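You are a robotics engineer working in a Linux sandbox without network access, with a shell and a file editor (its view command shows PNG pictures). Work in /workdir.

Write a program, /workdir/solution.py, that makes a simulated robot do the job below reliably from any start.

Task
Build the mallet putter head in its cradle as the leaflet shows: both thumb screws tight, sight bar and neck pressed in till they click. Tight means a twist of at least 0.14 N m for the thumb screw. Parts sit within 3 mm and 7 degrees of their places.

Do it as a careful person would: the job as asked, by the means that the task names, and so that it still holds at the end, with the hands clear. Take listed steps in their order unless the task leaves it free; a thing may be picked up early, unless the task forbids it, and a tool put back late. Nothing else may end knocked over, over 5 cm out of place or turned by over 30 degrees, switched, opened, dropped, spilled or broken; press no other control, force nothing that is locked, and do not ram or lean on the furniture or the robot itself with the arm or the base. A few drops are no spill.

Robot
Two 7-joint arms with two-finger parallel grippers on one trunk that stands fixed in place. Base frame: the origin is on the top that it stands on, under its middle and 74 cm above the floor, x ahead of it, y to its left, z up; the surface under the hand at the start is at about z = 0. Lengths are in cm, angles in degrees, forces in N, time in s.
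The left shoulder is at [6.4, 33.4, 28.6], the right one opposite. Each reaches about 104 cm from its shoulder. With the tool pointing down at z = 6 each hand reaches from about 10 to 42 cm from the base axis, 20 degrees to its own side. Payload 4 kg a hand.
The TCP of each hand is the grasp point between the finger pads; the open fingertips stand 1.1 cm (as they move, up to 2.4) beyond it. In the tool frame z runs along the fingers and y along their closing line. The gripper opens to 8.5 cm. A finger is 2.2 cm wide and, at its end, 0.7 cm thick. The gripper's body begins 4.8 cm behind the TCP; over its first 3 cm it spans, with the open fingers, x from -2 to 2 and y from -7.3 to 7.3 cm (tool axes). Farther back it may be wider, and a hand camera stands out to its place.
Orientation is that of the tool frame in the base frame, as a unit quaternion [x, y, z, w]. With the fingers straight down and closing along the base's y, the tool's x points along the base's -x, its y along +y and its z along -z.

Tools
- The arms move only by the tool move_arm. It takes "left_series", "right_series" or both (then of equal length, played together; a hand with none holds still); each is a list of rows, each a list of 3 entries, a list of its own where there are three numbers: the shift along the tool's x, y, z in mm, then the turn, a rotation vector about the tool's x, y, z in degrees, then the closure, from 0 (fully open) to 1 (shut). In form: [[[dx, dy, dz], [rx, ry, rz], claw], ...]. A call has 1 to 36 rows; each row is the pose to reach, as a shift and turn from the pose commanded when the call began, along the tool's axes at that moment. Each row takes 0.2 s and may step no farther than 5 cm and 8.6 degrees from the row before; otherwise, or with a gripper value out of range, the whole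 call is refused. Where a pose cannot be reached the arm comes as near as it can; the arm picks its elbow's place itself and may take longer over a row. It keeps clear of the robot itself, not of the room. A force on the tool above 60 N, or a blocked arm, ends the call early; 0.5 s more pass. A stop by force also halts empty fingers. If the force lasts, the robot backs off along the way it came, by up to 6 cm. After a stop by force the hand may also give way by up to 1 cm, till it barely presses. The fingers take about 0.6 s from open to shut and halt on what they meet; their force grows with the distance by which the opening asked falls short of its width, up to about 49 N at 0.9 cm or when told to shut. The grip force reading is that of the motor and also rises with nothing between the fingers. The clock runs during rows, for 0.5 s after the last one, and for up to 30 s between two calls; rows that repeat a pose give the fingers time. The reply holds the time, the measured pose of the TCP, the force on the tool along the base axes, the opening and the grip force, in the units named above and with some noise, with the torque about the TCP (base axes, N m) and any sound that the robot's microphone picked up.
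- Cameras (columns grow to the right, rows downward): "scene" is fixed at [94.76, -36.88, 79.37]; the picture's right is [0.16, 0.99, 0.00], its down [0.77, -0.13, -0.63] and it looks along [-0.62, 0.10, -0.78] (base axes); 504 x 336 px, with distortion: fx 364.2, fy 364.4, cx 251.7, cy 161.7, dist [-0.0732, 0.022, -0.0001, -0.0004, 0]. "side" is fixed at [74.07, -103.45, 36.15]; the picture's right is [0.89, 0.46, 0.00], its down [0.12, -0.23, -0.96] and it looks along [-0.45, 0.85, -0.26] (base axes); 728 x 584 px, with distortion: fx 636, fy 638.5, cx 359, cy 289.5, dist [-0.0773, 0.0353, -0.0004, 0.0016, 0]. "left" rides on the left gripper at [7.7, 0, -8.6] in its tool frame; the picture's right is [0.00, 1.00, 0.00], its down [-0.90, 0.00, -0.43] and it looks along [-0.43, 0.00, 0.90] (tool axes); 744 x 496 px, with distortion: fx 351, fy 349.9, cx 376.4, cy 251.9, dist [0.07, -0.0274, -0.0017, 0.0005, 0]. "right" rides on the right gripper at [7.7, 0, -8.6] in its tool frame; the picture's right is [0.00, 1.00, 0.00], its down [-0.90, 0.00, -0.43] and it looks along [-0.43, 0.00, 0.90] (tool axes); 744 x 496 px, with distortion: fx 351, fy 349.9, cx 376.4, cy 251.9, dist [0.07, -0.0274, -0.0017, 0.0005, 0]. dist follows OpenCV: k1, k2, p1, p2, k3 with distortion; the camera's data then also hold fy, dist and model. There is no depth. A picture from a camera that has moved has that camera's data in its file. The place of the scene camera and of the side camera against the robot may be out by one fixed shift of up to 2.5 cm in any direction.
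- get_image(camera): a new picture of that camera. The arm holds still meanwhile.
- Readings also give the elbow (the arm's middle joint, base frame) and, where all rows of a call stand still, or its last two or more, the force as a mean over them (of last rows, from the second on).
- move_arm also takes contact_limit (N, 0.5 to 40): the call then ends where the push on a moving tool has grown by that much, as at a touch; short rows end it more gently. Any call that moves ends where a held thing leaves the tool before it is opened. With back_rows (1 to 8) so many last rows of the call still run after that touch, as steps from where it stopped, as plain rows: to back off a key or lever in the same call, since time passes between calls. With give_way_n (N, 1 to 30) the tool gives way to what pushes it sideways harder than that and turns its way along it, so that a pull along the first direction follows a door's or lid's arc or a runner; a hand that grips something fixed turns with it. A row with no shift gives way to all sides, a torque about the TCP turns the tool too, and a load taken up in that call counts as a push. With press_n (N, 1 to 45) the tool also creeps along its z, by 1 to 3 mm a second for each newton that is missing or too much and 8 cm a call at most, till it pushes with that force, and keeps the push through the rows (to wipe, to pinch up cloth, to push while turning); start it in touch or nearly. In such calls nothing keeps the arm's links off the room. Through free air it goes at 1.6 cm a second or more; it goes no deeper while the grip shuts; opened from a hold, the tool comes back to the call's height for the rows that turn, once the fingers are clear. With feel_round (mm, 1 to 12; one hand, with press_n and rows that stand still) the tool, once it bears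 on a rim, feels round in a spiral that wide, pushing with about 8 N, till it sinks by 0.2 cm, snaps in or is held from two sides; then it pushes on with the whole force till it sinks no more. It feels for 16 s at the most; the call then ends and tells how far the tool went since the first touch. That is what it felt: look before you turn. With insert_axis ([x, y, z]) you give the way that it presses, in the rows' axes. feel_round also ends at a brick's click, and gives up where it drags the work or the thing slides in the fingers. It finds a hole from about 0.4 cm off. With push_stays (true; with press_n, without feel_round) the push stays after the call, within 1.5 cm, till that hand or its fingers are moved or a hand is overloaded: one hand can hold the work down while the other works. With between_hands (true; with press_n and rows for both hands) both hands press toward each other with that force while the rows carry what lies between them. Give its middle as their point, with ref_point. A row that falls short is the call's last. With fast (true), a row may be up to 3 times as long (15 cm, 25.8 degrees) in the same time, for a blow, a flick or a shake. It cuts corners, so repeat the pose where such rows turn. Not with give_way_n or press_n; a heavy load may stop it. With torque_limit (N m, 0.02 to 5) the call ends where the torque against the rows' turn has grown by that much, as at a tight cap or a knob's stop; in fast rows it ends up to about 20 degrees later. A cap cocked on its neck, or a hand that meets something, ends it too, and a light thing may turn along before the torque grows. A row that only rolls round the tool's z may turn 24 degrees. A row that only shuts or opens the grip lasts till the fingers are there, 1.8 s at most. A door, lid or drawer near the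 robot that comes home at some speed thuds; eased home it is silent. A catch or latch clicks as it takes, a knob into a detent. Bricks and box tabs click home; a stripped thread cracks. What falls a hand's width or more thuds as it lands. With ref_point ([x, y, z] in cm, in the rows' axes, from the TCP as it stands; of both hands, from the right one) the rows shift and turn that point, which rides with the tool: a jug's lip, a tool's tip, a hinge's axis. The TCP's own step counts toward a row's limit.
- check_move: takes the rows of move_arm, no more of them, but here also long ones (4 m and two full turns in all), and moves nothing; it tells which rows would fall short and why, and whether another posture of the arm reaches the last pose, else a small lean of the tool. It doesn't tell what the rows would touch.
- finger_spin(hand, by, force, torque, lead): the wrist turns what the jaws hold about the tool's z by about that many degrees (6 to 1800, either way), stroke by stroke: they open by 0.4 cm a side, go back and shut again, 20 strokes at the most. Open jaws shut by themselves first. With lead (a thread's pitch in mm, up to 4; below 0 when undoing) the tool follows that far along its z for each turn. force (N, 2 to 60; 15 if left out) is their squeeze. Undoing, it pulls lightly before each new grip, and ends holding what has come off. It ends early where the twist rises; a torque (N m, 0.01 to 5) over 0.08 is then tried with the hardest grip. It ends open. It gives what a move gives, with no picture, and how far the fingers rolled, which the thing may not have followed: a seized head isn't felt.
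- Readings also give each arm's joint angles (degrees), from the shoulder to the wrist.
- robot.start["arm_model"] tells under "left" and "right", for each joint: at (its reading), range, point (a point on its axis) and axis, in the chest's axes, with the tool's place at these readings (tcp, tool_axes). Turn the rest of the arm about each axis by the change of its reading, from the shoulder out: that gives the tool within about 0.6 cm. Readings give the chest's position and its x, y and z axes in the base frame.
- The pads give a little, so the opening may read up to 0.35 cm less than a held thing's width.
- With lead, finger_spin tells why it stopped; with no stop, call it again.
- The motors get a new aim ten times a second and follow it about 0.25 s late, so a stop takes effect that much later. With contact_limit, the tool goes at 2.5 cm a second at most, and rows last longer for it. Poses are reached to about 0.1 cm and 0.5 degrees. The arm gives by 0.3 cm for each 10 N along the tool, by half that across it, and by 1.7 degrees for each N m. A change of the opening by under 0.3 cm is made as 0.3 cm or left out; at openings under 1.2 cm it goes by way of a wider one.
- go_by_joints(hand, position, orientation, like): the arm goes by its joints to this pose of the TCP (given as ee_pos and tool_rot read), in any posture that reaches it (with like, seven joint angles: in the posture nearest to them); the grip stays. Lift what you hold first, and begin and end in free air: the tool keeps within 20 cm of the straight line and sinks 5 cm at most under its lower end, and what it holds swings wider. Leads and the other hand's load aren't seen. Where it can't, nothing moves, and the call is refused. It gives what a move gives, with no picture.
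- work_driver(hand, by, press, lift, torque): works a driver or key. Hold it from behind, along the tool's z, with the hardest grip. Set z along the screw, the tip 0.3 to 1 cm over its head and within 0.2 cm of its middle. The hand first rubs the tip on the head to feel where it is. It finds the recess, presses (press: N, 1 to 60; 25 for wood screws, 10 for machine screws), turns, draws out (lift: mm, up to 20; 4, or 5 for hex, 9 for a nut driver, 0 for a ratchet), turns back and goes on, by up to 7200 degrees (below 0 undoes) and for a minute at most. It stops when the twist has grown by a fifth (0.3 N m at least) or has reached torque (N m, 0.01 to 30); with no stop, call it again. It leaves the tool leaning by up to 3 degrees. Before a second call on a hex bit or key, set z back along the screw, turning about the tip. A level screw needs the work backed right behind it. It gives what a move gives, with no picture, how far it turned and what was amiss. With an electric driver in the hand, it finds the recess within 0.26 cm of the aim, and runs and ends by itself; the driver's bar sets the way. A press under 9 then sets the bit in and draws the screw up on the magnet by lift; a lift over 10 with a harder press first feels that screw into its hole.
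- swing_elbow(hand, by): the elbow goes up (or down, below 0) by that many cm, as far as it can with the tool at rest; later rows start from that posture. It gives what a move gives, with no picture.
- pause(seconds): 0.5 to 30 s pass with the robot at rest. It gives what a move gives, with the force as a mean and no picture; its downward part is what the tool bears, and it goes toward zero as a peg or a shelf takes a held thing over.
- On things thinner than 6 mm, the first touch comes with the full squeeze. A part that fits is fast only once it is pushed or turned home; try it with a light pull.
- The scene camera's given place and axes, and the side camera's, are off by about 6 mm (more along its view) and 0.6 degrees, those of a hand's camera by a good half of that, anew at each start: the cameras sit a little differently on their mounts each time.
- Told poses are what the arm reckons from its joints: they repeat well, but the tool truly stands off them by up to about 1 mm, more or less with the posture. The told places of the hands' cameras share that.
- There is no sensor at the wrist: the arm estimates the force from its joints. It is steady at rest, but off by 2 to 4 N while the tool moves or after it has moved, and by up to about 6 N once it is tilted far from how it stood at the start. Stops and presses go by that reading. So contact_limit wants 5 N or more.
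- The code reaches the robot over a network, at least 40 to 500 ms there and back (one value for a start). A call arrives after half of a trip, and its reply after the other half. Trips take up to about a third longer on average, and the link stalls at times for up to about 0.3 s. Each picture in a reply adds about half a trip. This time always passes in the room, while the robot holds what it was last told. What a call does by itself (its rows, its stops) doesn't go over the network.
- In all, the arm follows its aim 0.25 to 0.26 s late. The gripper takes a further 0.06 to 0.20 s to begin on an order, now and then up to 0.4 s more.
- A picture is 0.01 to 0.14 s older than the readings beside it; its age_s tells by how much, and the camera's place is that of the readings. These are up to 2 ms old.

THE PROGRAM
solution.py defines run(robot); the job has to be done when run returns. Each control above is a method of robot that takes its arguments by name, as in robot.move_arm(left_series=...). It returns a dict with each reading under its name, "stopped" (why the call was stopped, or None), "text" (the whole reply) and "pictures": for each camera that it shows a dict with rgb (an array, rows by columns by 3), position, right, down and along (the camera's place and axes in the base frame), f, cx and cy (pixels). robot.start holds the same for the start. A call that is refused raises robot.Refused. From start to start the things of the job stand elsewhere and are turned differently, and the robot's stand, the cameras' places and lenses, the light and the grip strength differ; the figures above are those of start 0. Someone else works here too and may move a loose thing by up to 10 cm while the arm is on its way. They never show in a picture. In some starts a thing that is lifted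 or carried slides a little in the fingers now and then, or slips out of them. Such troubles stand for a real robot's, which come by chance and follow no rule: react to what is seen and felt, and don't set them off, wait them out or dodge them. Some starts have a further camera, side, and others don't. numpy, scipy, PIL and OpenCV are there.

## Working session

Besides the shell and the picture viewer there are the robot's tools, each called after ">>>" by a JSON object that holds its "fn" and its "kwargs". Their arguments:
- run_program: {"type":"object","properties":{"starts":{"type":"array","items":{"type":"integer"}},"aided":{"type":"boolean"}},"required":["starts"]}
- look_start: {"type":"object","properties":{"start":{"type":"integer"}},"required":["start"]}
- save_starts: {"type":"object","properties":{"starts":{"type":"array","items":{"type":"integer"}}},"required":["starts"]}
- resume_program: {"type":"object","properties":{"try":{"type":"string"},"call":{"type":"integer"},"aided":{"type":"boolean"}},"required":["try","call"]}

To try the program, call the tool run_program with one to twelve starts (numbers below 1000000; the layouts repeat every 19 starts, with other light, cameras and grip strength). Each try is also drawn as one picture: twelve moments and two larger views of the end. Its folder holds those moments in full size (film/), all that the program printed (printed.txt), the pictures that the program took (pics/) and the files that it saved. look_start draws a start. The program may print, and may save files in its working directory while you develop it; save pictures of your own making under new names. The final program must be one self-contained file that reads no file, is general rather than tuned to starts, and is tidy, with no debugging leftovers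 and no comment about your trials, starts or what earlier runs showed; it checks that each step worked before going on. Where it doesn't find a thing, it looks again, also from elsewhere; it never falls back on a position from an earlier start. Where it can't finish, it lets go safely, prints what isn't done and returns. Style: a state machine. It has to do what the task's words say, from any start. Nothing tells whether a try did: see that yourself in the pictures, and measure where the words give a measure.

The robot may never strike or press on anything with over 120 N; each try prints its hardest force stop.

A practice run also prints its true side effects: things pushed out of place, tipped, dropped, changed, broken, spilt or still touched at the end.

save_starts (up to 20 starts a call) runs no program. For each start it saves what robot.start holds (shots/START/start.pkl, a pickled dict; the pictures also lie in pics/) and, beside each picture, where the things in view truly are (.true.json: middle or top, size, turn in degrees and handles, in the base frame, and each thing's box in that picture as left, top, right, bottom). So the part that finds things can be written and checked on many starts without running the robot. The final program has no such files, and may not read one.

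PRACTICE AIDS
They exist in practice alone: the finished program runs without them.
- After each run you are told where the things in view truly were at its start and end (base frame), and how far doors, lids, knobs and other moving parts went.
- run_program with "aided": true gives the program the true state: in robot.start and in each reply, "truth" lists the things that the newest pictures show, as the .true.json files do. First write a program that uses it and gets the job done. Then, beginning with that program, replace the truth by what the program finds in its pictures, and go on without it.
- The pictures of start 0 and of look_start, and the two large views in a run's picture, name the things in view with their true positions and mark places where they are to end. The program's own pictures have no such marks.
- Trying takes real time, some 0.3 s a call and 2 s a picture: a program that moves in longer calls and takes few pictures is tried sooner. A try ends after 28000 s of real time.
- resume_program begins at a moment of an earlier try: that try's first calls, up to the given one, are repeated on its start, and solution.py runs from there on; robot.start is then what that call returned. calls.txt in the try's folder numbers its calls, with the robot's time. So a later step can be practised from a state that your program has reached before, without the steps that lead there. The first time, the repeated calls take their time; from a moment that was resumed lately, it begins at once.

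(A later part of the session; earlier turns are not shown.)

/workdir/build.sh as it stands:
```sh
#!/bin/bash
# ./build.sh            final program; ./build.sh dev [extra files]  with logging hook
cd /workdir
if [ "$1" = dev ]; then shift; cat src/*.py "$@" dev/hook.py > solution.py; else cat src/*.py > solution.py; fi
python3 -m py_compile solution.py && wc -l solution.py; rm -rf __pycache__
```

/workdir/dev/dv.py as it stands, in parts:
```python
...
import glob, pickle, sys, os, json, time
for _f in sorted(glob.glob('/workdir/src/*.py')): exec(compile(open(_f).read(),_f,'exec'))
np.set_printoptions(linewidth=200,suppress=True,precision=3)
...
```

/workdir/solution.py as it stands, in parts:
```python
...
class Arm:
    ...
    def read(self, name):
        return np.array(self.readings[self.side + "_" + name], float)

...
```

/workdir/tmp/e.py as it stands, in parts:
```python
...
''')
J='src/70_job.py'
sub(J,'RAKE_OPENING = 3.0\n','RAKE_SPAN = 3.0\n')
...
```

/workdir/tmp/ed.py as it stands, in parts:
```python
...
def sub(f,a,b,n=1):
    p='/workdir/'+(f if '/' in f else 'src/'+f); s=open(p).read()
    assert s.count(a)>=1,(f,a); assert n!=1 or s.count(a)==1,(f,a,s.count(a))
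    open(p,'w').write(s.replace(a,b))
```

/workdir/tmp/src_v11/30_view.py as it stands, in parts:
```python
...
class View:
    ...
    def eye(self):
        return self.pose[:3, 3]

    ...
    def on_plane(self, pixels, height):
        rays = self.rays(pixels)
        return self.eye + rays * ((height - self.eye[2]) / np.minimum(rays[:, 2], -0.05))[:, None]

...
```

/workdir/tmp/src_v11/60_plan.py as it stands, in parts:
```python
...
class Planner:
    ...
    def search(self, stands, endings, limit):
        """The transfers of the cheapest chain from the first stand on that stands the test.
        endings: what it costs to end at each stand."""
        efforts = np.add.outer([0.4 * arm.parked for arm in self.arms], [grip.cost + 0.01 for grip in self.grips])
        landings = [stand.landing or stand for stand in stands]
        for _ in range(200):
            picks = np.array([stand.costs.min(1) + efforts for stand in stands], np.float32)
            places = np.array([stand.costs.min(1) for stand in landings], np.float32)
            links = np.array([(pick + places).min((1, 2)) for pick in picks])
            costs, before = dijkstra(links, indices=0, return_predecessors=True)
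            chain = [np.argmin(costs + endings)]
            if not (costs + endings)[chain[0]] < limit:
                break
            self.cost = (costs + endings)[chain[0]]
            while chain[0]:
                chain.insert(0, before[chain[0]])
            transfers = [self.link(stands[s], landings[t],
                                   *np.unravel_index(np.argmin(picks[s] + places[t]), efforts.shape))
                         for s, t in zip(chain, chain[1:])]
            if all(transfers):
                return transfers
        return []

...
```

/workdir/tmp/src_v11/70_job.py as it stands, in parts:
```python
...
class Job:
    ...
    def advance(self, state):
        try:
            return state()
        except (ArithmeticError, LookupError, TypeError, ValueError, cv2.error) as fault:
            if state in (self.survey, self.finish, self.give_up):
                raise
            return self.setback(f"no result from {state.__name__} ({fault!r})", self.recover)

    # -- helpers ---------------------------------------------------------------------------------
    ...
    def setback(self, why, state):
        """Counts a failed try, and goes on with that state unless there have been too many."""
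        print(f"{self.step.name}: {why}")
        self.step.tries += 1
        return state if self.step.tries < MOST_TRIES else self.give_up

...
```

```bash
cd /workdir; sed -n 301,540p src/40_find.py; cat src/55_scene.py src/65_rig.py
```

```text
    def tipped(self, thing, lean):
        """The thing's pose if it shows in the same place, but leans by these angles."""
        middle = shift(*thing.solid.centre)
        eye = min((view.eye for view in self.views), key=lambda eye: np.linalg.norm(eye - thing.centre))
        return self.grounded(thing.pose @ middle @ turn(*lean) @ inverse(middle), eye)

    def agreement(self, pose, views, others):
        """How well the colour fills the outline of the thing at this pose, and ends there."""
        inner, outer = [], []
        for view in views:
            pixels = view.project(apply(pose, self.kind.solid.corners))
            low, high = pixels.min(0), pixels.max(0)
            step = max((high - low).max() / 40, 1.0)
            grid = np.stack(np.meshgrid(*[np.arange(a - 4 * step, b + 4 * step, step)
                                          for a, b in zip(low, high)]), -1)
            rays = view.rays(grid)
            depths = [thing.solid.hit(apply(inverse(thing.pose), view.eye[None]),
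                                      rays @ thing.pose[:3, :3]).reshape(grid.shape[:2])
                      for thing in [Thing(self.kind, pose)] + others]
            inside = np.isfinite(depths[0]) & (depths[0] <= np.min(depths, axis=0) + 0.1)
            near = cv2.dilate(inside.astype(np.uint8), np.ones((7, 7), np.uint8)) > 0
            values = sample(self.evidence[view], grid)
            over = view.eye + depths[0][inside, None] * rays[inside.ravel()] + 0.1 * UP
            upward = np.clip(10 * self.kind.solid.distance(apply(inverse(pose), over)), 0.2, 1)
            inner.append(np.maximum(values[inside], -upward if self.kind.grey else -1))
            outer.append(values[near & np.isinf(depths[0])])
        inner, outer = np.concatenate(inner), np.concatenate(outer)
        return (inner.sum() / (0.7 * np.abs(inner).sum() + 0.3 * len(inner) + 1)
                - outer.sum() / (0.7 * np.abs(outer).sum() + 0.3 * len(outer) + 1)) / 2

    def measure(self, pose, spread, error):
        """The thing near a pose that may be off by so many cm, fitted to the edges and rated."""
        thing = Thing(self.kind, pose, spread)
        views = sharpest(self.views, thing.centre, 3)
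        if views:
            others = [other for other in self.scene.around(thing, 0.5) if other is not self.but]
            thing.scale = views[0].scale(thing.centre)
            thing.matches = fit_edges([thing], views, spread, reaches_for(error, thing.scale), others)
            if spread is LOOSE:
                thing.pose = self.grounded(thing.pose, views[0].eye)
                thing.matches = fit_edges([thing], views, (0.5, 0.5, 0.04, 3, 3, 5), (3, 2, 2), others)
            if self.kind not in CARRIERS:
                thing.footing = abs(min([apply(thing.pose, thing.solid.corners)[:, 2].min()] + [
                    thing.gap(other) for other in others if other.seated or other.kind in CARRIERS]))
            shown = max(view.share_shown(thing) for view in views)
            thing.colour = self.agreement(thing.pose, views, others) * np.interp(shown, (0.3, 0.75), (0, 1))
        return thing

    def in_berths(self, place=None):
        """Readings of the holes of the parts block that are meant for the kind, or of those near a place."""
        return [self.measure(pose, SHAKY if self.kind is NECK else FIRM, 0.4) for pose in self.scene.berths(self.kind)
                if place is None or np.linalg.norm(pose[:2, 3] - place) < self.kind.solid.radius]

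    def over_window(self):
        """The reading of a sight bar that lies over the window of the seated crown plate, if one does.
        Its colour does not stand out there, so its edges have to be plain."""
        crowns = [crown for crown in self.scene.all(CROWN) if crown.seated and self.kind is BAR]
        readings = [self.examine(apply(crown.pose, HOLLOW)[:2]) for crown in crowns]
        return [thing for thing in readings if thing.edges > 0.8 and thing.scale > 10]

    def examine(self, place):
        """The best reading of what lies at a place."""
        kind, error = self.kind, 0.25 + 0.09 * self.kind.solid.radius
        best = max(self.in_berths(place) + [Thing(kind, shift(*place))], key=lambda thing: thing.merit)
        if best.score > SURE:
            return best
        found = [self.measure(pose, FIRM, error)
                 for pose in self.outlines(place, kind.rests, 4 if kind in CARRIERS else 9)]
        found.sort(key=lambda thing: -thing.merit)
        best = max(found[:1] + [best], key=lambda thing: thing.merit)
        if kind.pinches and found:
            usual = [thing for thing in found if thing.usual][:1]
            starts = [pose for thing in dict.fromkeys(found[:2] + usual) for pose in [self.leaning(thing.pose)]
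                      if kind.mismatch(pose, thing.pose)[1] > 6]
            if best.edges < 0.75:
                starts += [self.tipped(thing, lean) for thing in usual for lean in LEANS.get(kind, ())]
            found += [self.measure(pose, LOOSE, error) for pose in starts + [best.pose] * (kind in (CROWN, BAR))]
        best = max([best] + found + self.askew(place), key=lambda thing: thing.merit)
        return best if best.score > SURE else max([best] + self.tumbled(place), key=lambda thing: thing.merit)

    def tumbled(self, place):
        """Readings of a small part that lies anyhow on uneven ground.  That takes a close view, and
        for a grey part two."""
        kind, point = self.kind, np.r_[place, 1.0]
        close = sum(view.scale(point) > 10 for view in sharpest(self.views, point, 2))
        if kind in CARRIERS or close <= kind.grey or np.ptp(self.ground(place, 1.2)) < 0.5:
            return []
        return [self.measure(pose, TUMBLED, 0.4) for pose in self.outlines(place, kind.tumbles, 12)]

    def askew(self, place):
        """Readings, near a place, of a part with one end in its seat on the body and the other up."""
        poses = [body.pose @ pose for body in self.scene.all(BODY) if body.seated for pose in ASKEW.get(self.kind, ())]
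        return [self.measure(pose, SHAKY, 0.3) for pose in poses if np.linalg.norm(pose[:2, 3] - place) < 4]

    def candidates(self, wanted):
        """Readings of the likely places, till enough of them are beyond doubt."""
        found = self.in_berths() + self.over_window()
        for place in self.places()[:wanted + 8]:
            sure = [thing for thing in found if thing.score > SURE]
            if len(sure) >= wanted:
                break
            if not any(np.linalg.norm(thing.centre[:2] - place) < self.kind.solid.radius for thing in sure):
                found.append(self.examine(place))
        return [thing for thing in found if thing.score > LIKELY]


def find_things(scene, views):
    """Adds to the scene the missing things that the views show, large ones first.  A thing that
    has been seen only dimly gives way to a better find."""
    scene.note_mat(views)
    groups = [[kind] for kind in CARRIERS] + [[kind for kind in STOCK if kind not in CARRIERS]]
    for kinds in groups:
        found = [thing for kind in kinds if scene.wanted(kind)
                 for thing in Search(scene, kind, views).candidates(scene.wanted(kind))]
        added = []
        for thing in sorted(found, key=lambda thing: -thing.score - 0.01 * thing.solid.radius):
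            rivals = added + scene.all(thing.kind) + [other for other in scene.loose() if other.score > thing.score
                                                      and other.kind not in CARRIERS and thing.kind not in CARRIERS]
            if scene.refutes(thing) or any(thing.overlaps(other) for other in rivals):
                continue
            if thing.kind not in scene.missing():
                weakest = min(scene.all(thing.kind), key=lambda other: other.credit)
                if weakest.credit > min(CLEAR, thing.credit - 0.05):
                    continue
                scene.things.remove(weakest)
            added.append(thing)
            scene.things.append(thing)
        if kinds == [CRADLE]:
            if CRADLE in scene.missing():
                return
            if not scene.first(LEAFLET):
                scene.things.append(find_leaflet(scene, views))


def review_things(scene, views, point):
    """Measures anew the loose things round a point, and forgets the parts that are not there.
    A stand may be hidden by what lies on it, so it is only doubted."""
    view = views[-1]
    for thing in sorted(scene.things, key=lambda thing: -thing.solid.radius):
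        if (thing.seated or thing.held or thing.kind is LEAFLET or view.share_shown(thing) < 0.7
                or not view.shows(view.project(thing.centre))
                or np.linalg.norm(thing.centre - point) > 15 + thing.solid.radius):
            continue
        search = Search(scene, thing.kind, views, thing)
        fresh = search.measure(thing.pose, thing.spread, 0.4)
        if fresh.score < SURE or fresh.scale > 1.25 * thing.scale:
            rival = search.examine(thing.centre[:2])
            fresh = rival if rival.merit > fresh.merit + 0.04 * thing.placed else fresh
        if fresh.score < LIKELY and thing.kind.pinches:
            scene.forget(thing, view.scale(thing.centre))
        elif fresh.score < LIKELY:
            thing.colour, thing.scale = 0.4, 0.0
        elif fresh.scale > 0.8 * thing.scale or np.linalg.norm(fresh.centre - thing.centre) > 0.5:
            thing.adopt(fresh)


class Imprint:
    """The edges of a thing just where one picture shows them, and where it does not, as the model
    has them.  It stands in for the thing's solid."""

    def __init__(self, thing, view, others, centre):
        points, pixels, normals = view.model_edges(thing.solid, thing.pose)
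        offsets, strength = view.find_edges(pixels, normals, 2.5)
        world = apply(thing.pose, points)
        plain = (edge_trust(strength) > 0.3) & ~view.hidden(world, others)
        pixels = pixels + (plain * offsets)[:, None] * normals
        depths = np.linalg.norm(world - view.eye, axis=1)[:, None]
        here, beside = (apply(inverse(thing.pose), view.eye + depths * view.rays(at))
                        for at in (pixels, pixels + normals[:, ::-1] * (-1, 1)))
        self.points, self.tangents, self.centre = here, unit(beside - here), centre

    def visible_edges(self, _):
        return self.points, self.tangents


class Hold:
    """A part in the fingers.  pose: the part's in the tool frame.  amiss: whether the picture shows
    that it is not where the grip should have it."""

    def __init__(self, kind, pose, view, others):
        """view: a picture taken as the jaws have just shut.  others: things that may hide the part."""
        self.kind, self.pads = kind, shift(z=tip_reach(view.opening) - 0.4)
        part = self.fit(kind.solid, pose, view, (0.15, 0.03, 0.04, 1, 2, 1), others)
        self.pose, self.amiss = inverse(view.tool) @ part.pose, len(part.matches) > 10 and part.edges < 0.18
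        self.imprint = Imprint(part, view, others, (inverse(self.pose) @ self.pads)[:3, 3])

    def fit(self, solid, pose, view, spread, others=()):
        part = Thing(self.kind, view.tool @ pose)
        part.solid = solid
        reaches = reaches_for(0.2, view.scale(part.centre))
        part.matches = fit_edges([part], [view], spread, reaches, others, view.tool[:3, :3])
        return part

    def support(self, part, view, doubt):
        """How many points of the imprint the picture bears out at the part's pose, less a doubt
        about a long slide.  Edges that run along the pads tell little about that."""
        _, pixels, normals = view.model_edges(self.imprint, part.pose)
        distance, angle = difference(inverse(self.pose) @ self.pads, inverse(part.pose) @ view.tool @ self.pads)
        return (view.match_edges(pixels, normals, 1.6) @ (0.15 + np.abs(normals[:, 1]))
                - doubt * ((distance / 0.4) ** 2 + (angle / 8) ** 2))

    def follow(self, view, knocked):
        """Finds out from a later picture whether the part has slid between the pads, and how.
        That takes less proof when the part has knocked against something."""
        doubt, widest = (0.25, 20) if knocked else (1.0, 10)
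        starts = [self.pads @ shift(*-drop * view.tool[2, :3] * (1, 0, 1)) @ turn(y=angle) @ inverse(self.pads)
                  @ self.pose for drop in (0, 0.3, -0.3 if knocked else 0.6) for angle in range(-widest, widest + 1, 5)]
        firm = self.fit(self.imprint, self.pose, view, (0.02, 0.02, 0.02, 0.3, 0.3, 0.3))
        slid = max((self.fit(self.imprint, start, view, (0.12, 0.02, 0.25, 1, 5, 1)) for start in starts),
                   key=lambda part: self.support(part, view, doubt))
        held = self.support(firm, view, 0.0)
        if self.support(slid, view, doubt) > held + doubt * (2 + 0.05 * held):
            self.pose = inverse(view.tool) @ slid.pose


def find_leaflet(scene, views):
    """The leaflet stands behind the cradle: print within the rim of its front, and none without."""
    front = shift(y=-9.65) @ turn(x=-27.6)
    along, up = np.linspace(-20, 20, 15), np.linspace(1, 22, 6)
    inside = apply(front, [(x, 0, 0.8) for x in along] + [(x, 0, z) for x in (-20.2, 20.2) for z in up])
    outside = np.vstack([[(x, -10.8, 0) for x in along],
                         apply(front, [(x, 0, z) for x in (-22, 22) for z in up])])
    points, signs = np.vstack([inside, outside]), np.repeat([1, -1], len(inside))
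    maps = [(view, scene.evidence(view, "print")) for view in views]
    cradle = scene.first(CRADLE).pose

    def rate(guesses):
        world = carried([cradle @ flat(x, y, 0, yaw) for x, y, yaw in guesses], np.c_[points, signs])
        return sum(sample(evidence, view.project(world[..., :3])) @ signs for view, evidence in maps)

    x, y, yaw = climb(rate, (-30, 15, -30), (30, 40, 30), (3, 0.8, 2))
    return Thing(LEAFLET, cradle @ flat(x, y, 0, yaw))


# ------------------------------------------------------------------------------------------------
# Keeping clear of things
# ------------------------------------------------------------------------------------------------

# The heights to which a way rises at its start (None: only as it goes) and its end, and its bow.
ROUTE_SHAPES = ((0, 0, 0), (0, 0, -10), (11, 11, 0), (0, 0, 8), (None, 0, 8), (11, 11, -14), (31, 31, 0),
                (31, 31, -15))


def ball_gap(balls, others):
    """The least gap between balls (pose, ball, 4) and others (the same, or one set for all)."""
    others = others.reshape((-1,) + others.shape[-2:])
    squares = ((balls[..., :3] ** 2).sum(-1)[:, :, None] + (others[..., :3] ** 2).sum(-1)[:, None]
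               - 2 * balls[..., :3] @ others[..., :3].transpose(0, 2, 1))
    gaps = np.sqrt(np.maximum(squares, 0)) - balls[:, :, None, 3] - others[:, None, :, 3]
    return gaps.min((1, 2))


class Router:
    """Finds ways for an arm while the other one stands still."""

    def __init__(self, scene, arm, other_balls):
        self.scene, self.chain, self.other_balls = scene, arm.chain, other_balls

    def gaps(self, track, poses, balls, ignore):
        """At each pose, the gap round the hand (given as balls) and the gap round the arm."""
        hand = carried(poses, balls)
        links = np.array([self.chain.link_balls(joints) for joints in track])
        arm = np.min([self.scene.gap(links[:, 7:], ignore),
                      ball_gap(np.concatenate([hand, links[:, 6:]], 1), self.other_balls) - 0.5,
                      ball_gap(hand, links[:, :13])], axis=0)
        return self.scene.gap(hand, ignore), arm

    def straight(self, joints, poses, ignore=()):
        """The joint angles at the end of a short way close to the work, or None."""
        track = self.chain.follow(joints, poses)
        if track is None or self.gaps(track, poses, HAND_BALLS, ignore)[1].min() < 0:
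            return None
        return track[-1]

    def route(self, joints, start, goal, balls, ignore=(), floor=0.0):
        """A way through free air and the joint angles at its end, or None.  The balls cover the
        hand and its load; between the ends they keep above the floor."""
        lows = [(lambda at: (at[0, :, 2] - at[0, :, 3]).min())(carried(pose, balls))
                for pose in (start, goal)]
        roll = self.chain.to_polar(goal)[5] - self.chain.to_polar(start)[5]
        windings = [0] if abs(roll) < 100 else [0, -360 * np.sign(roll)]
        for (*heights, bow), winding in itertools.product(ROUTE_SHAPES, windings):
            top, end = (pose if height is None else raised(pose, max(max(height, floor) - low, 0))
                        for pose, low, height in zip((start, goal), lows, heights))
            poses = line(start, top) + self.chain.sweep(top, end, winding, bow) + line(end, goal)
            poses = [b for a, b in zip([start] + poses, poses) if not np.allclose(a, b)] or [goal]
            hand = self.scene.gap(carried([start] + poses, balls), ignore)
            if hand[1:].min() < min(1.0, self.scene.margin, hand[0] - 0.1, max(hand[-1] - 0.1, 0.2)):
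                continue
            track = self.chain.follow(joints, poses)
            if track is not None:
                arm = self.gaps([joints] + track, [start] + poses, balls, ignore)[1]
                if arm[1:].min() >= min(0.0, arm[0] - 0.1) and arm[-1] >= 0:
                    return poses, track[-1]
        return None


# ------------------------------------------------------------------------------------------------
# Both arms in the scene
# ------------------------------------------------------------------------------------------------

SURVEY_HEIGHT = 31.0
NEAR, WIDE, FAR = 20.0, 25.0, 38.0


class Rig:
    """Moves the arms through free air, one at a time, and looks about with their cameras."""

    def __init__(self, robot, scene):
        readings = dict(robot.start)
        self.scene, self.eyes, self.sounds = scene, [], []
        self.arms = [Arm(robot, side, readings, self.sounds) for side in ("left", "right")]
        scene.bases = [arm.chain.base for arm in self.arms]

    def other(self, arm):
        return self.arms[arm is self.arms[0]]

    def look(self, arm):
        """A picture from where the hand is.  The first few with open jaws calibrate the lens."""
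        view = arm.look(self.other(arm))
        if arm.opening > FULL_OPENING - 0.05 and len(arm.open_views) < 6:
            arm.open_views.append(view)
            calibrate_by_pads(arm.open_views)
        return view

    def travel(self, arm, goal, balls=None, ignore=(), floor=TRAVEL_HEIGHT):
        """Goes through free air to the goal; tells whether it got there."""
        balls = hand_balls(round(max(arm.opening, arm.asked), 1)) if balls is None else balls
        router = Router(self.scene, arm, self.other(arm).balls())
        way = router.route(arm.joints, arm.tool, goal, balls, ignore, floor)
        if way is None:
            return False
        arm.parked = False
        if arm.move(way[0], checked=True):
            return False
        distance, angle = difference(arm.tool, goal)
        return distance < 1.0 and angle < 3

    def rise(self, arm):
        arm.move(line(arm.tool, raised(arm.tool, max(SURVEY_HEIGHT - arm.tool[2, 3], 0.1))))

    def choose_parking(self, arm):
        """A pose out of the other arm's way that the room allows."""
        outward, balls = 1 if arm.side == "left" else -1, hand_balls(FULL_OPENING)
        router = Router(self.scene, arm, self.other(arm).balls())
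        for azimuth in (35, 15, 0, -12, -25):
            pose = arm.chain.from_polar((28, outward * azimuth, SURVEY_HEIGHT, 0, 0, 0))
            way = router.route(arm.joints, arm.tool, pose, balls)
            if way and self.scene.gap(carried(pose, balls))[0] > 1:
                arm.parking, arm.parked_balls = pose, arm.balls(way[1])
                return
        arm.parking, arm.parked_balls = arm.tool, arm.balls()

    def park(self, arm):
        if arm.parked:
            return
        if not self.travel(arm, arm.parking, floor=12):
            self.rise(arm)
            arm.raise_elbow()
            self.travel(arm, arm.parking, floor=12)
        arm.raise_elbow()
        arm.parked, arm.parked_balls = True, arm.balls()

    def send(self, choices, opening):
        """Brings a hand to one of the choices (cost, arm, pose), the cheapest that can be reached,
        with the other arm parked.  Gives that choice, or None."""
        for choice in sorted(choices, key=lambda choice: choice[0] + 0.5 * choice[1].parked):
            _, arm, pose = choice
            router = Router(self.scene, arm, self.other(arm).parked_balls)
            if router.route(arm.joints, arm.tool, pose, hand_balls(opening), (), TRAVEL_HEIGHT):
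                self.park(self.other(arm))
                arm.asked = opening
                if self.travel(arm, pose):
                    arm.raise_elbow()
                    return choice
        return None

    def look_at(self, point, distance, arm=None, like=None):
        """A picture of the point from a new side, by that arm if it can; or None."""
        choice = self.send([
            (cost + 3 * (arm not in (None, each)), each, tool) for each in self.arms
            for cost, tool in viewpoints(self.scene, each, point, distance,
                                         each.tool if like is None else like, self.eyes)], FULL_OPENING)
        if choice is None:
            return None
        view = self.look(choice[1])
        self.eyes.append(view.eye)
        return view

    def widest_opening(self, tool, width):
        """How far the jaws can open round a part at this pose, and on the way to and from it."""
        poses = [tool] + line(tool, hover_of(tool), 1.0)
        for slack in (MOST_SLACK, 1.6, 1.3, 1.0):
            if self.scene.gap(carried(poses, hand_balls(round(width + slack, 1)))).min() > 0.07:
                return width + slack
        return width + LEAST_SLACK
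```

```bash
cd /workdir; python3 - <<'E'
import sys; sys.path.insert(0,'tmp')
from ed import sub
sub('src/60_plan.py',"            self.cost = (costs + endings)[chain[0]]\n","")
E
grep -n "\.cost" dev/hook.py; ./build.sh; python3 - <<'E'
import ast,re,collections
s=open('/workdir/solution.py').read(); t=ast.parse(s)
loads=collections.Counter(); stores={}
for n in ast.walk(t):
    if isinstance(n,ast.Name):
        if isinstance(n.ctx,ast.Load): loads[n.id]+=1
        else: stores[n.id]=n.lineno
    elif isinstance(n,ast.Attribute):
        if isinstance(n.ctx,ast.Load): loads[n.attr]+=1
        else: stores[n.attr]=n.lineno
    elif isinstance(n,(ast.FunctionDef,ast.ClassDef)): stores[n.name]=n.lineno
print([(k,v) for k,v in stores.items() if not loads[k]])
for f in ast.walk(t):
    if isinstance(f,ast.FunctionDef):
        L={n.id for n in ast.walk(f) if isinstance(n,ast.Name) and isinstance(n.ctx,ast.Load)}
        S={n.id for n in ast.walk(f) if isinstance(n,ast.Name) and isinstance(n.ctx,ast.Store)}|{a.arg for a in f.args.args}
        u=S-L-{'_','self'}
        if u: print(f.name,f.lineno,u)
E
grep -n -i "start [0-9]\|trial\|debug\|truth\|open(\|pickle\|TODO\|earlier run" solution.py; grep -n "print(" solution.py
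```

```text
72:def _pl(self, *a): r = _plan(self, *a); _COST[0] = '%.1f n%d' % (self.cost, len(r)) if r else '-'; return r
2727 solution.py
[('__init__', 2145), ('on_plane', 672), ('_', 636)]
947:    def hollow_open(self):
953:        if thing.kind in CARRIERS or not self.hollow_open():
2625:            hidden = step.kind.grey and step.kind in scene.missing() and scene.hollow_open() and not self.fished
1331:        self.imprint = Imprint(part, view, others, (inverse(self.pose) @ self.pads)[:3, 3])
2283:        print(f"{self.step.name}: {why}")
2309:        print("The cradle is nowhere to be seen.")
2634:        print("Done:", self.steps.pop(0).name)
2715:        print("The putter head is built.")
2723:        print("Not done: " + "; ".join(step.name for step in self.steps) + ".")
```

```bash
cd /workdir; cat src/50_arm.py
```

```text
# ------------------------------------------------------------------------------------------------
# Arms
# ------------------------------------------------------------------------------------------------

ROW_SHIFT, ROW_TURN = 4.2, 7.6


def line(start, goal, step=ROW_SHIFT):
    """Poses from start (left out) straight to goal, a row apart."""
    distance, angle = difference(start, goal)
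    count = int(max(distance / step, angle / ROW_TURN)) + 1
    return [between(start, goal, k / count) for k in range(1, count + 1)]


def raised(pose, by):
    return shift(z=by) @ pose


class Chain:
    """The kinematics of an arm."""

    def __init__(self, start, side):
        model = start["arm_model"][side]
        chest = pose_of(np.array(start["chest axes"], float).T, start["chest position"])
        self.at, self.range = np.array(model["at"], float), np.array(model["range"], float)
        self.tool = chest @ pose_of(Rotation.from_matrix(np.array(model["tool_axes"]).T).as_matrix(),
                                    model["tcp"])
        points, axes = apply(chest, model["point"]), unit(np.array(model["axis"]) @ chest[:3, :3].T)
        self.base = np.array([points[0, 0], points[0, 1], 0.0])
        self.shoulder = np.array([points[0, 0], points[0, 1], points[1, 2]])
        self.lines = np.stack([np.c_[points, np.ones(7)], np.c_[axes, np.zeros(7)]], -1)
        self.twists = np.zeros((7, 4, 4))
        self.twists[:, :3, :3] = cross(np.eye(3)[None], axes[:, None])
        self.twists[:, :3, 3] = cross(points, axes)
        self.squares = self.twists @ self.twists

    def forward(self, joints):
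        """The pose of the tool, and a point and the axis of each joint."""
        angles = np.radians(joints - self.at)[:, None, None]
        frames = np.eye(4) + np.sin(angles) * self.twists + (1 - np.cos(angles)) * self.squares
        for k in range(1, 7):
            frames[k] = frames[k - 1] @ frames[k]
        lines = frames @ self.lines
        return frames[6] @ self.tool, lines[:, :3, 0], lines[:, :3, 1]

    def follow(self, joints, poses):
        """The joint angles along the poses, each reached by the least motion, as the arm does it.
        None if a pose is out of reach or a joint comes near its limit."""
        margin = np.array([5, 5, 5, 2.5, 6, 4, 6])
        low = np.minimum(self.range[:, 0] + margin, joints - 0.3)
        high = np.maximum(self.range[:, 1] - margin, joints + 0.3)
        track = []
        tool, points, axes = self.forward(joints)
        for pose in poses:
            for _ in range(12):
                error = np.concatenate([
                    pose[:3, 3] - tool[:3, 3],
                    30 * np.radians(rotation_vector(pose[:3, :3] @ tool[:3, :3].T))])
                if error @ error < 0.02:
                    break
                slopes = np.concatenate([cross(axes, tool[:3, 3] - points), 30 * axes], 1)
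                step = np.degrees(slopes @ np.linalg.solve(slopes.T @ slopes + np.eye(6), error))
                joints = joints + step * min(1, 10 / np.abs(step).max())
                tool, points, axes = self.forward(joints)
            else:
                return None
            if (joints < low).any() or (joints > high).any():
                return None
            track.append(joints)
        return track

    def link_balls(self, joints):
        """Balls that cover the base and the upper arm (the first 13), and the forearm."""
        points = self.forward(joints)[1]
        stations = ((self.base, self.shoulder, (4.9, 4.9, 4.9, 5.0, 5.6, 6.6)),
                    (self.shoulder, points[3], (7.2, 6.6, 5.6, 5.2, 5.2, 5.8, 6.6)),
                    (points[3], points[5], (6.6, 5.6, 5.0, 4.6, 4.8, 5.2)))
        return np.vstack([np.c_[np.linspace(a, b, len(radii)), radii] for a, b, radii in stations])

    def to_polar(self, tool):
        """Radius and azimuth of the wrist, height of the TCP, the tool's lean (two) and roll."""
        x, y, _ = apply(tool, (0, 0, -WRIST)) - self.base
        azimuth = np.degrees(np.arctan2(y, x))
        local = turn(z=-azimuth) @ tool
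        plumb = swung(local, 2, -UP)
        lean = rotation_vector(local[:3, :3] @ plumb[:3, :3].T)
        return np.array([np.hypot(x, y), azimuth, tool[2, 3], lean[0], lean[1], yaw_of(plumb)])

    def from_polar(self, polar):
        radius, azimuth, height, lean_x, lean_y, roll = polar
        tool = (shift(*self.base) @ turn(z=azimuth) @ shift(radius) @ turn(lean_x, lean_y)
                @ turn(z=roll) @ turn(x=180) @ shift(z=WRIST))
        tool[2, 3] = height
        return tool

    def sweep(self, start, goal, winding=0, bow=0.0):
        """Poses from start to goal round the arm's base, bowed in or out on the way."""
        start = self.to_polar(start)
        change = self.to_polar(goal) - start + (0, 0, 0, 0, 0, winding)

        def at(share):
            bowed = bow * np.sin(np.pi * share)
            return self.from_polar(start + share * change + (bowed, 0, 0, 0, 0, 0))

        marks = [at(k / 8) for k in range(9)]
        rates = np.array([difference(a, b) for a, b in zip(marks, marks[1:])])
        count = int(8 * (rates / (ROW_SHIFT, ROW_TURN)).max()) + 1
        return [at(k / count) for k in range(1, count)] + [goal]

    def strain(self, tools):
        """How awkward tool poses are with the elbow up; inf where they are out of reach."""
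        offset = tools[:, :3, 3] - WRIST * tools[:, :3, 2] - self.shoulder
        span = np.linalg.norm(offset, axis=1)
        along = offset / span[:, None]
        above = unit(UP - along * along[:, 2:])
        cosine = np.clip((31.4 ** 2 + span ** 2 - 42.1 ** 2) / (2 * 31.4 * span), -1, 1)[:, None]
        forearm = cosine * along - np.sqrt(1 - cosine ** 2) * above
        bend = np.degrees(np.arccos(np.clip((forearm * tools[:, :3, 2]).sum(1), -1, 1)))
        inwards = -(unit(offset[:, :2]) * unit(tools[:, :2, 0])).sum(1)
        strain = (np.clip(31 - span, 0, None) / 4 + np.clip(span - 65, 0, None) / 5
                  + np.clip(bend - 95, 0, None) / 10 + 3 * np.clip(inwards - 0.6, 0, None))
        return np.where((span > 25.3) & (span < 72.3) & (bend < 113), strain, np.inf)


class Arm:
    """An arm with its hand and camera.  Both arms share the newest readings and the sounds heard."""

    def __init__(self, robot, side, readings, sounds):
        self.robot, self.side, self.readings, self.sounds = robot, side, readings, sounds
        self.chain, self.lens = Chain(robot.start, side), Lens()
        self.asked = FULL_OPENING
        self.parked, self.parking, self.parked_balls = False, None, None
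        self.open_views = []

    def read(self, name):
        return np.array(self.readings[self.side + "_" + name], float)

    @property
    def tool(self):
        return pose_of(Rotation.from_quat(self.read("tool_rot")).as_matrix(), self.read("ee_pos"))

    @property
    def joints(self):
        return self.read("joint angles")

    @property
    def opening(self):
        return float(np.clip(self.read("opening"), 0, FULL_OPENING))

    def balls(self, joints=None):
        """Balls that cover the arm and its hand, as it stands or at other joint angles."""
        joints = self.joints if joints is None else joints
        hand = carried(self.chain.forward(joints)[0], hand_balls(FULL_OPENING))[0]
        return np.vstack([self.chain.link_balls(joints), hand[hand[:, 3] > 0]])

    def call(self, control, **arguments):
        try:
            reply = getattr(self.robot, control)(**arguments)
        except self.robot.Refused as refusal:
            return {"stopped": f"refused: {refusal}", "text": ""}
        self.readings.update(reply)
        if reply.get("heard"):
            self.sounds.append(str(reply["heard"]))
        return reply

    def rows(self, poses):
        back, claw = inverse(self.tool), float(1 - self.asked / FULL_OPENING)
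        return [[(10 * step[:3, 3]).tolist(), rotation_vector(step[:3, :3]).tolist(), claw]
                for step in (back @ pose for pose in poses)]

    def move(self, poses, checked=False, **options):
        """Runs through the poses; gives why the arm stopped early, or None."""
        poses = list(poses)
        while poses:
            start = self.tool
            poses[:1] = line(start, poses[0], 4.9)
            count = next((k for k, pose in enumerate(poses)
                          if k == 36 or difference(start, pose)[1] > 125), len(poses))
            if checked and not self.can_reach(poses[:count]):
                return "out of reach"
            series = {self.side + "_series": self.rows(poses[:count])}
            stopped = self.call("move_arm", **series, **options)["stopped"]
            if stopped:
                return stopped
            poses = poses[count:]
        return None

    def settle(self, pose, tolerance=0.02):
        """Takes out what is left between the measured pose and the wanted one."""
        for _ in range(3):
            distance, angle = difference(self.tool, pose)
            if distance < tolerance and angle < 10 * tolerance:
                break
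            self.move([pose])

    def set_opening(self, opening):
        self.asked = float(np.clip(opening, 0, FULL_OPENING))
        self.move([self.tool])

    def raise_elbow(self):
        """Swings the elbow back over the line from the shoulder to the wrist, if it has strayed."""
        points = self.chain.forward(self.joints)[1] - self.chain.shoulder
        if abs(points[3] @ unit(cross(UP, points[5]))) > 9:
            self.call("swing_elbow", hand=self.side, by=30)

    def can_reach(self, poses):
        """Asks the robot, which also knows how near it may come to itself."""
        return "fall short" not in self.call("check_move", **{self.side + "_series": self.rows(poses)})["text"]

    def view(self, picture, other):
        blinds = np.vstack([self.chain.link_balls(self.joints)[:13], other.balls()])
        return View(picture, self.lens, self.tool, self.opening, blinds)

    def look(self, other):
        return self.view(self.robot.get_image(camera=self.side)["pictures"][self.side], other)
```

```bash
cd /workdir; grep -n -A6 "def on_plane" src/30_view.py; grep -ln on_plane dev/*.py; python3 - <<'E'
import sys; sys.path.insert(0,'tmp')
from ed import sub
sub('src/70_job.py','''            if state in (self.survey, self.finish, self.give_up):
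                raise
            return self.setback(f"no result from {state.__name__} ({fault!r})", self.recover)
''','''            if state in (self.finish, self.give_up):
                raise
            return self.setback(f"no result from {state.__name__} ({fault!r})",
                                self.give_up if state == self.survey else self.recover)
''')
sub('dev/hook.py',"'%.1f n%d' % (self.cost, len(r))","'n%d' % len(r)")
E
cat src/30_view.py | sed -n 1,140p
```

```text
131:    def on_plane(self, pixels, height):
132-        rays = self.rays(pixels)
133-        return self.eye + rays * ((height - self.eye[2]) / np.minimum(rays[:, 2], -0.05))[:, None]
134-
135-    def scale(self, point):
136-        """Pixels to the cm at a point."""
137-        return self.focal[0] / max(apply(inverse(self.pose), point)[2], 1.0)
dev/e5.py
dev/x3.py
dev/x5.py

# ------------------------------------------------------------------------------------------------
# Pictures, and measuring by edges
# ------------------------------------------------------------------------------------------------

HUES = (("green", 0, 0), ("grey", 0.13, 0.14), ("grey", 0.18, 0.07), ("grey", 0.08, 0.2),
        ("grey", 0.23, 0.02), ("tan", 0.34, -0.15), ("tan", 0.33, -0.08), ("tan", 0.25, -0.11),
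        ("yellow", 0.35, -0.68), ("yellow", 0.25, -0.45), ("yellow", 0.12, -0.3), ("red", 0.65, 0.05),
        ("red", 1.2, 0.05), ("blue", -0.15, 0.58), ("blue", 0, 0.38))
COLOURS = {"mat": (["green"], -9, 9), "black": (["grey"], -9, 0.2), "steel": (["grey"], -9, 9),
           "white": (["grey"], -0.45, 9), "ivory": (["grey"], -0.45, 9), "wood": (["tan"], -9, 9),
           "brass": (["yellow", "tan"], -9, 9), "red": (["red"], -9, 9), "blue": (["blue"], -9, 9),
           "print": (["grey", "blue"], -9, 9)}
HORIZON = 1000.0
GLOBE = unit([way for way in itertools.product((-1, 0, 1), repeat=3) if any(way)])


def sample(image, pixels):
    pixels = np.asarray(pixels, np.float32)
    count = pixels.size // 2
    grid = np.zeros((count // 1024 + 1, 1024, 2), np.float32)
    grid.reshape(-1, 2)[:count] = pixels.reshape(-1, 2)
    values = cv2.remap(image, grid, None, cv2.INTER_LINEAR, borderMode=cv2.BORDER_REPLICATE)
    return values.reshape((-1,) + image.shape[2:])[:count].reshape(pixels.shape[:-1] + image.shape[2:])


class Lens:
    """Where a hand's camera is told to sit on the tool, and how it truly sits off that."""

    def __init__(self):
        self.mount, self.error = MOUNT, np.eye(4)


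class View:
    """A picture of a hand's camera, the tool's pose as read before it, and balls round the arms."""

    def __init__(self, picture, lens, reading, opening, blinds):
        self.rgb, self.lens = np.asarray(picture["rgb"]), lens
        self.reading, self.opening, self.blinds = reading, opening, blinds
        axes = np.array([picture["right"], picture["down"], picture["along"]], float).T
        self.told = pose_of(Rotation.from_matrix(axes).as_matrix(), picture["position"])
        self.focal = np.array([picture["f"], picture.get("fy", picture["f"])], float)
        self.middle = np.array([picture["cx"], picture["cy"]], float)
        self.distortion = np.array(picture.get("dist", np.zeros(5)), float)
        self.image = cv2.GaussianBlur(self.rgb.astype(np.float32), (0, 0), 0.7)

    def free(self):
        """For each pixel, how far the camera sees before the robot may be in the way."""
        blinds = [(0.0, apply(self.tool, prism.corners)) for prism in finger_prisms(self.opening)]
        blinds += [(prism.distance(self.eye), prism.corners) for prism in POLE.add]
        blinds += [(np.linalg.norm(ball[:3] - self.eye) - ball[3], ball[:3] + ball[3] * GLOBE)
                   for ball in self.blinds]
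        free = np.full(self.rgb.shape[:2], HORIZON, np.float32)
        for distance, corners in sorted(blinds, key=lambda blind: -blind[0]):
            self.paint(free, corners, float(distance))
        free[:2] = free[-14:] = free[:, :2] = free[:, -2:] = 0
        return cv2.erode(free, np.ones((7, 7), np.uint8))

    def clear(self):
        """The pixels that show nothing of the robot."""
        return self.free >= HORIZON

    def colours(self):
        """Each pixel's hue and the log of its brightness, judged against the mat.  The fringes
        that blur lays round strong colours count as mat, and the veil round glaring spots is taken off."""
        logs = np.log(cv2.GaussianBlur(self.image, (0, 0), 0.7) + 6)
        red, blue, light = logs[..., 0] - logs[..., 1], logs[..., 2] - logs[..., 1], logs[..., 1]
        green = self.clear & (red < -0.05) & (blue < 0) & (red + blue < -0.25)
        if green.sum() > 500:
            red, blue, light = (plane - np.median(plane[green]) for plane in (red, blue, light))
        else:
            red, blue, light = red + 0.14, blue + 0.2, light - np.median(light)
        glaring = (self.image.min(-1) > 225).astype(np.float32)
        veil = cv2.GaussianBlur(glaring, (0, 0), 7) * (1 - glaring)
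        red, blue = red - 0.16 * veil, blue - 0.2 * veil
        nearest = np.argmin([(red - r) ** 2 + (blue - b) ** 2 for _, r, b in HUES], axis=0)
        strength = np.hypot(red, blue)
        nearest[strength < 0.45 * cv2.dilate(strength * (strength > 0.6), np.ones((9, 9), np.uint8))] = 0
        return nearest.astype(np.uint8), light

    def warmth(self, area, scale):
        """From -1 to 1, how clearly each pixel is of a warmer shade than the area is round it."""
        logs = np.log(cv2.GaussianBlur(self.image, (0, 0), 1.0) + 6)
        shade = logs[..., :2].mean(-1) - logs[..., 2]
        shade = np.clip(128 + 400 * (shade - np.median(shade[area])) * area, 0, 255).astype(np.uint8)
        around = cv2.medianBlur(shade, 2 * int(min(3.5 * scale, 100)) + 1)
        return np.clip((shade.astype(np.float32) - around) / 12 - 2, -1, 1)

    def coloured(self, colour):
        hues, darkest, lightest = COLOURS[colour]
        nearest, light = self.colours
        return np.array([name in hues for name, _, _ in HUES])[nearest] & (light > darkest) & (light < lightest)

    def typical_light(self, points):
        pixels = self.project(points)
        pixels = pixels[self.shows(pixels)]
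        return np.median(sample(self.colours[1], pixels)) if len(pixels) else np.inf

    @property
    def tool(self):
        return self.told @ inverse(self.lens.mount)

    @property
    def pose(self):
        return self.told @ self.lens.error

    @property
    def eye(self):
        return self.pose[:3, 3]

    def project(self, points):
        local = apply(inverse(self.pose), points)
        plane = np.clip(local[..., :2] / np.maximum(local[..., 2:], 0.5), -1.5, 1.5)
        x, y = plane[..., 0], plane[..., 1]
        square = np.minimum(x * x + y * y, 2.2)
        k1, k2, p1, p2, k3 = self.distortion
        gain = 1 + square * (k1 + square * (k2 + square * k3))
        bent = np.stack([x * gain + 2 * p1 * x * y + p2 * (square + 2 * x * x),
                         y * gain + p1 * (square + 2 * y * y) + 2 * p2 * x * y], -1)
        return np.where(local[..., 2:] > 0.5, bent * self.focal + self.middle, -1000.0)

    def rays(self, pixels):
        plane = (np.asarray(pixels, float).reshape(-1, 1, 2) - self.middle) / self.focal
        if len(plane):
            plane = cv2.undistortPoints(plane, np.eye(3), self.distortion)
        return unit(np.c_[plane[:, 0], np.ones(len(plane))] @ self.pose[:3, :3].T)

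    def on_plane(self, pixels, height):
        rays = self.rays(pixels)
        return self.eye + rays * ((height - self.eye[2]) / np.minimum(rays[:, 2], -0.05))[:, None]

    def scale(self, point):
        """Pixels to the cm at a point."""
        return self.focal[0] / max(apply(inverse(self.pose), point)[2], 1.0)

    def shows(self, pixels, distances=HORIZON):
        column, row = np.moveaxis(np.rint(pixels).astype(int), -1, 0)
```

```bash
cd /workdir; python3 - <<'E'
import sys; sys.path.insert(0,'tmp')
from ed import sub
sub('src/30_view.py','''    def on_plane(self, pixels, height):
        rays = self.rays(pixels)
        return self.eye + rays * ((height - self.eye[2]) / np.minimum(rays[:, 2], -0.05))[:, None]

''','')
E
grep -n "on_plane" dev/e5.py; cat dev/e5.sh; ./build.sh; python3 - <<'E'
import re
s=open('/workdir/solution.py').read()
print(len(re.findall(r'\n\n\n\n',s)), [i+1 for i,l in enumerate(s.split('\n')) if l!=l.rstrip()])
E
sed -n 15,26p solution.py
```

```text
13:        point=v.on_plane([v.middle+(0,-20)],1)[0]; before=list(sc.things)
#!/bin/bash
export OMP_NUM_THREADS=1 OPENBLAS_NUM_THREADS=1; cd /workdir
a=(); b=(); i=0; for r in "$@"; do if ((i%2)); then b+=($r); else a+=($r); fi; i=$((i+1)); done
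python3 dev/e5.py "${a[@]}" > tmp/o1.txt 2>&1 & python3 dev/e5.py "${b[@]}" > tmp/o2.txt 2>&1; wait; cat tmp/o1.txt tmp/o2.txt | cut -c1-700
2724 solution.py
1 []
import numpy as np
from scipy.optimize import linprog
from scipy.sparse.csgraph import dijkstra
from scipy.spatial.transform import Rotation


# ------------------------------------------------------------------------------------------------
# Poses and solids
# ------------------------------------------------------------------------------------------------

UP = np.array([0.0, 0.0, 1.0])
```

```bash
cd /workdir; sed -i 's/point=v.on_plane(\[v.middle+(0,-20)\],1)\[0\];/ray=v.rays([v.middle+(0,-20)])[0]; point=v.eye+ray*(1-v.eye[2])\/min(ray[2],-.05);/' dev/e5.py; python3 - <<'E'
import re,glob
for f in glob.glob('/workdir/src/*.py'):
    s=open(f).read()
    if '\n\n\n\n' in s: print(f); open(f,'w').write(s.replace('\n\n\n\n','\n\n\n'))
E
./build.sh; python3 -c "
s=open('/workdir/solution.py').read(); i=s.find('\n\n\n\n'); print(i, s[i-100:i+200] if i>0 else '')"
timeout 560 dev/e5.sh 009_start23 010_start23 010_start30 011_start27 012_start22 012_start24 012_start26 013_start38 013_start40 013_start45 013_start47 013_start49 013_start50 | grep -i "^bad\|Error\|Trace"
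```

```text
2724 solution.py
9946 t[crease | outline]
        seen = ~self.hides(point, eye)
        return point[seen], tangent[seen]



# ------------------------------------------------------------------------------------------------
# The hand, in the tool frame
# -----------------------------------------------------------------
bad 10 of 199 B e0.83 c0.95 s0.89/0.87 I e0.88 c0.87 s0.85/0.71 Wb e0.70 c0.86 s0.75/0.59 S e0.86 c0.83 s0.86/0.62 Sb e0.89 c0.88 s0.88/0.74 Wr e0.72 c0.90 s0.80/0.69 C e0.74 c0.89 s0.81/0.77 N e0.67 c0.91 s0.76/0.71
bad 19 of 221 B e0.85 c0.94 s0.90/0.86 I e0.94 c0.90 s0.84/0.80 Wb e0.67 c0.88 s0.76/0.64 S e0.81 c0.78 s0.79/0.66 N e0.67 c0.84 s0.75/0.54 Wr e0.70 c0.90 s0.80/0.66 Sb e0.91 c0.87 s0.89/0.83 C e0.80 c0.94 s0.86/0.77
```

```bash
cd /workdir; python3 - <<'E'
import glob
for i,f in enumerate(sorted(glob.glob('/workdir/src/*.py'))):
    s=open(f).read().strip('\n')+'\n'
    open(f,'w').write(('\n\n' if i else '')+s)
E
./build.sh; rm -rf tmp/src_v11; cp -r src tmp/src_v11; md5sum solution.py
```

```text
2724 solution.py
f7d3cb927aca8def7c200eaecd866bb2  solution.py
```

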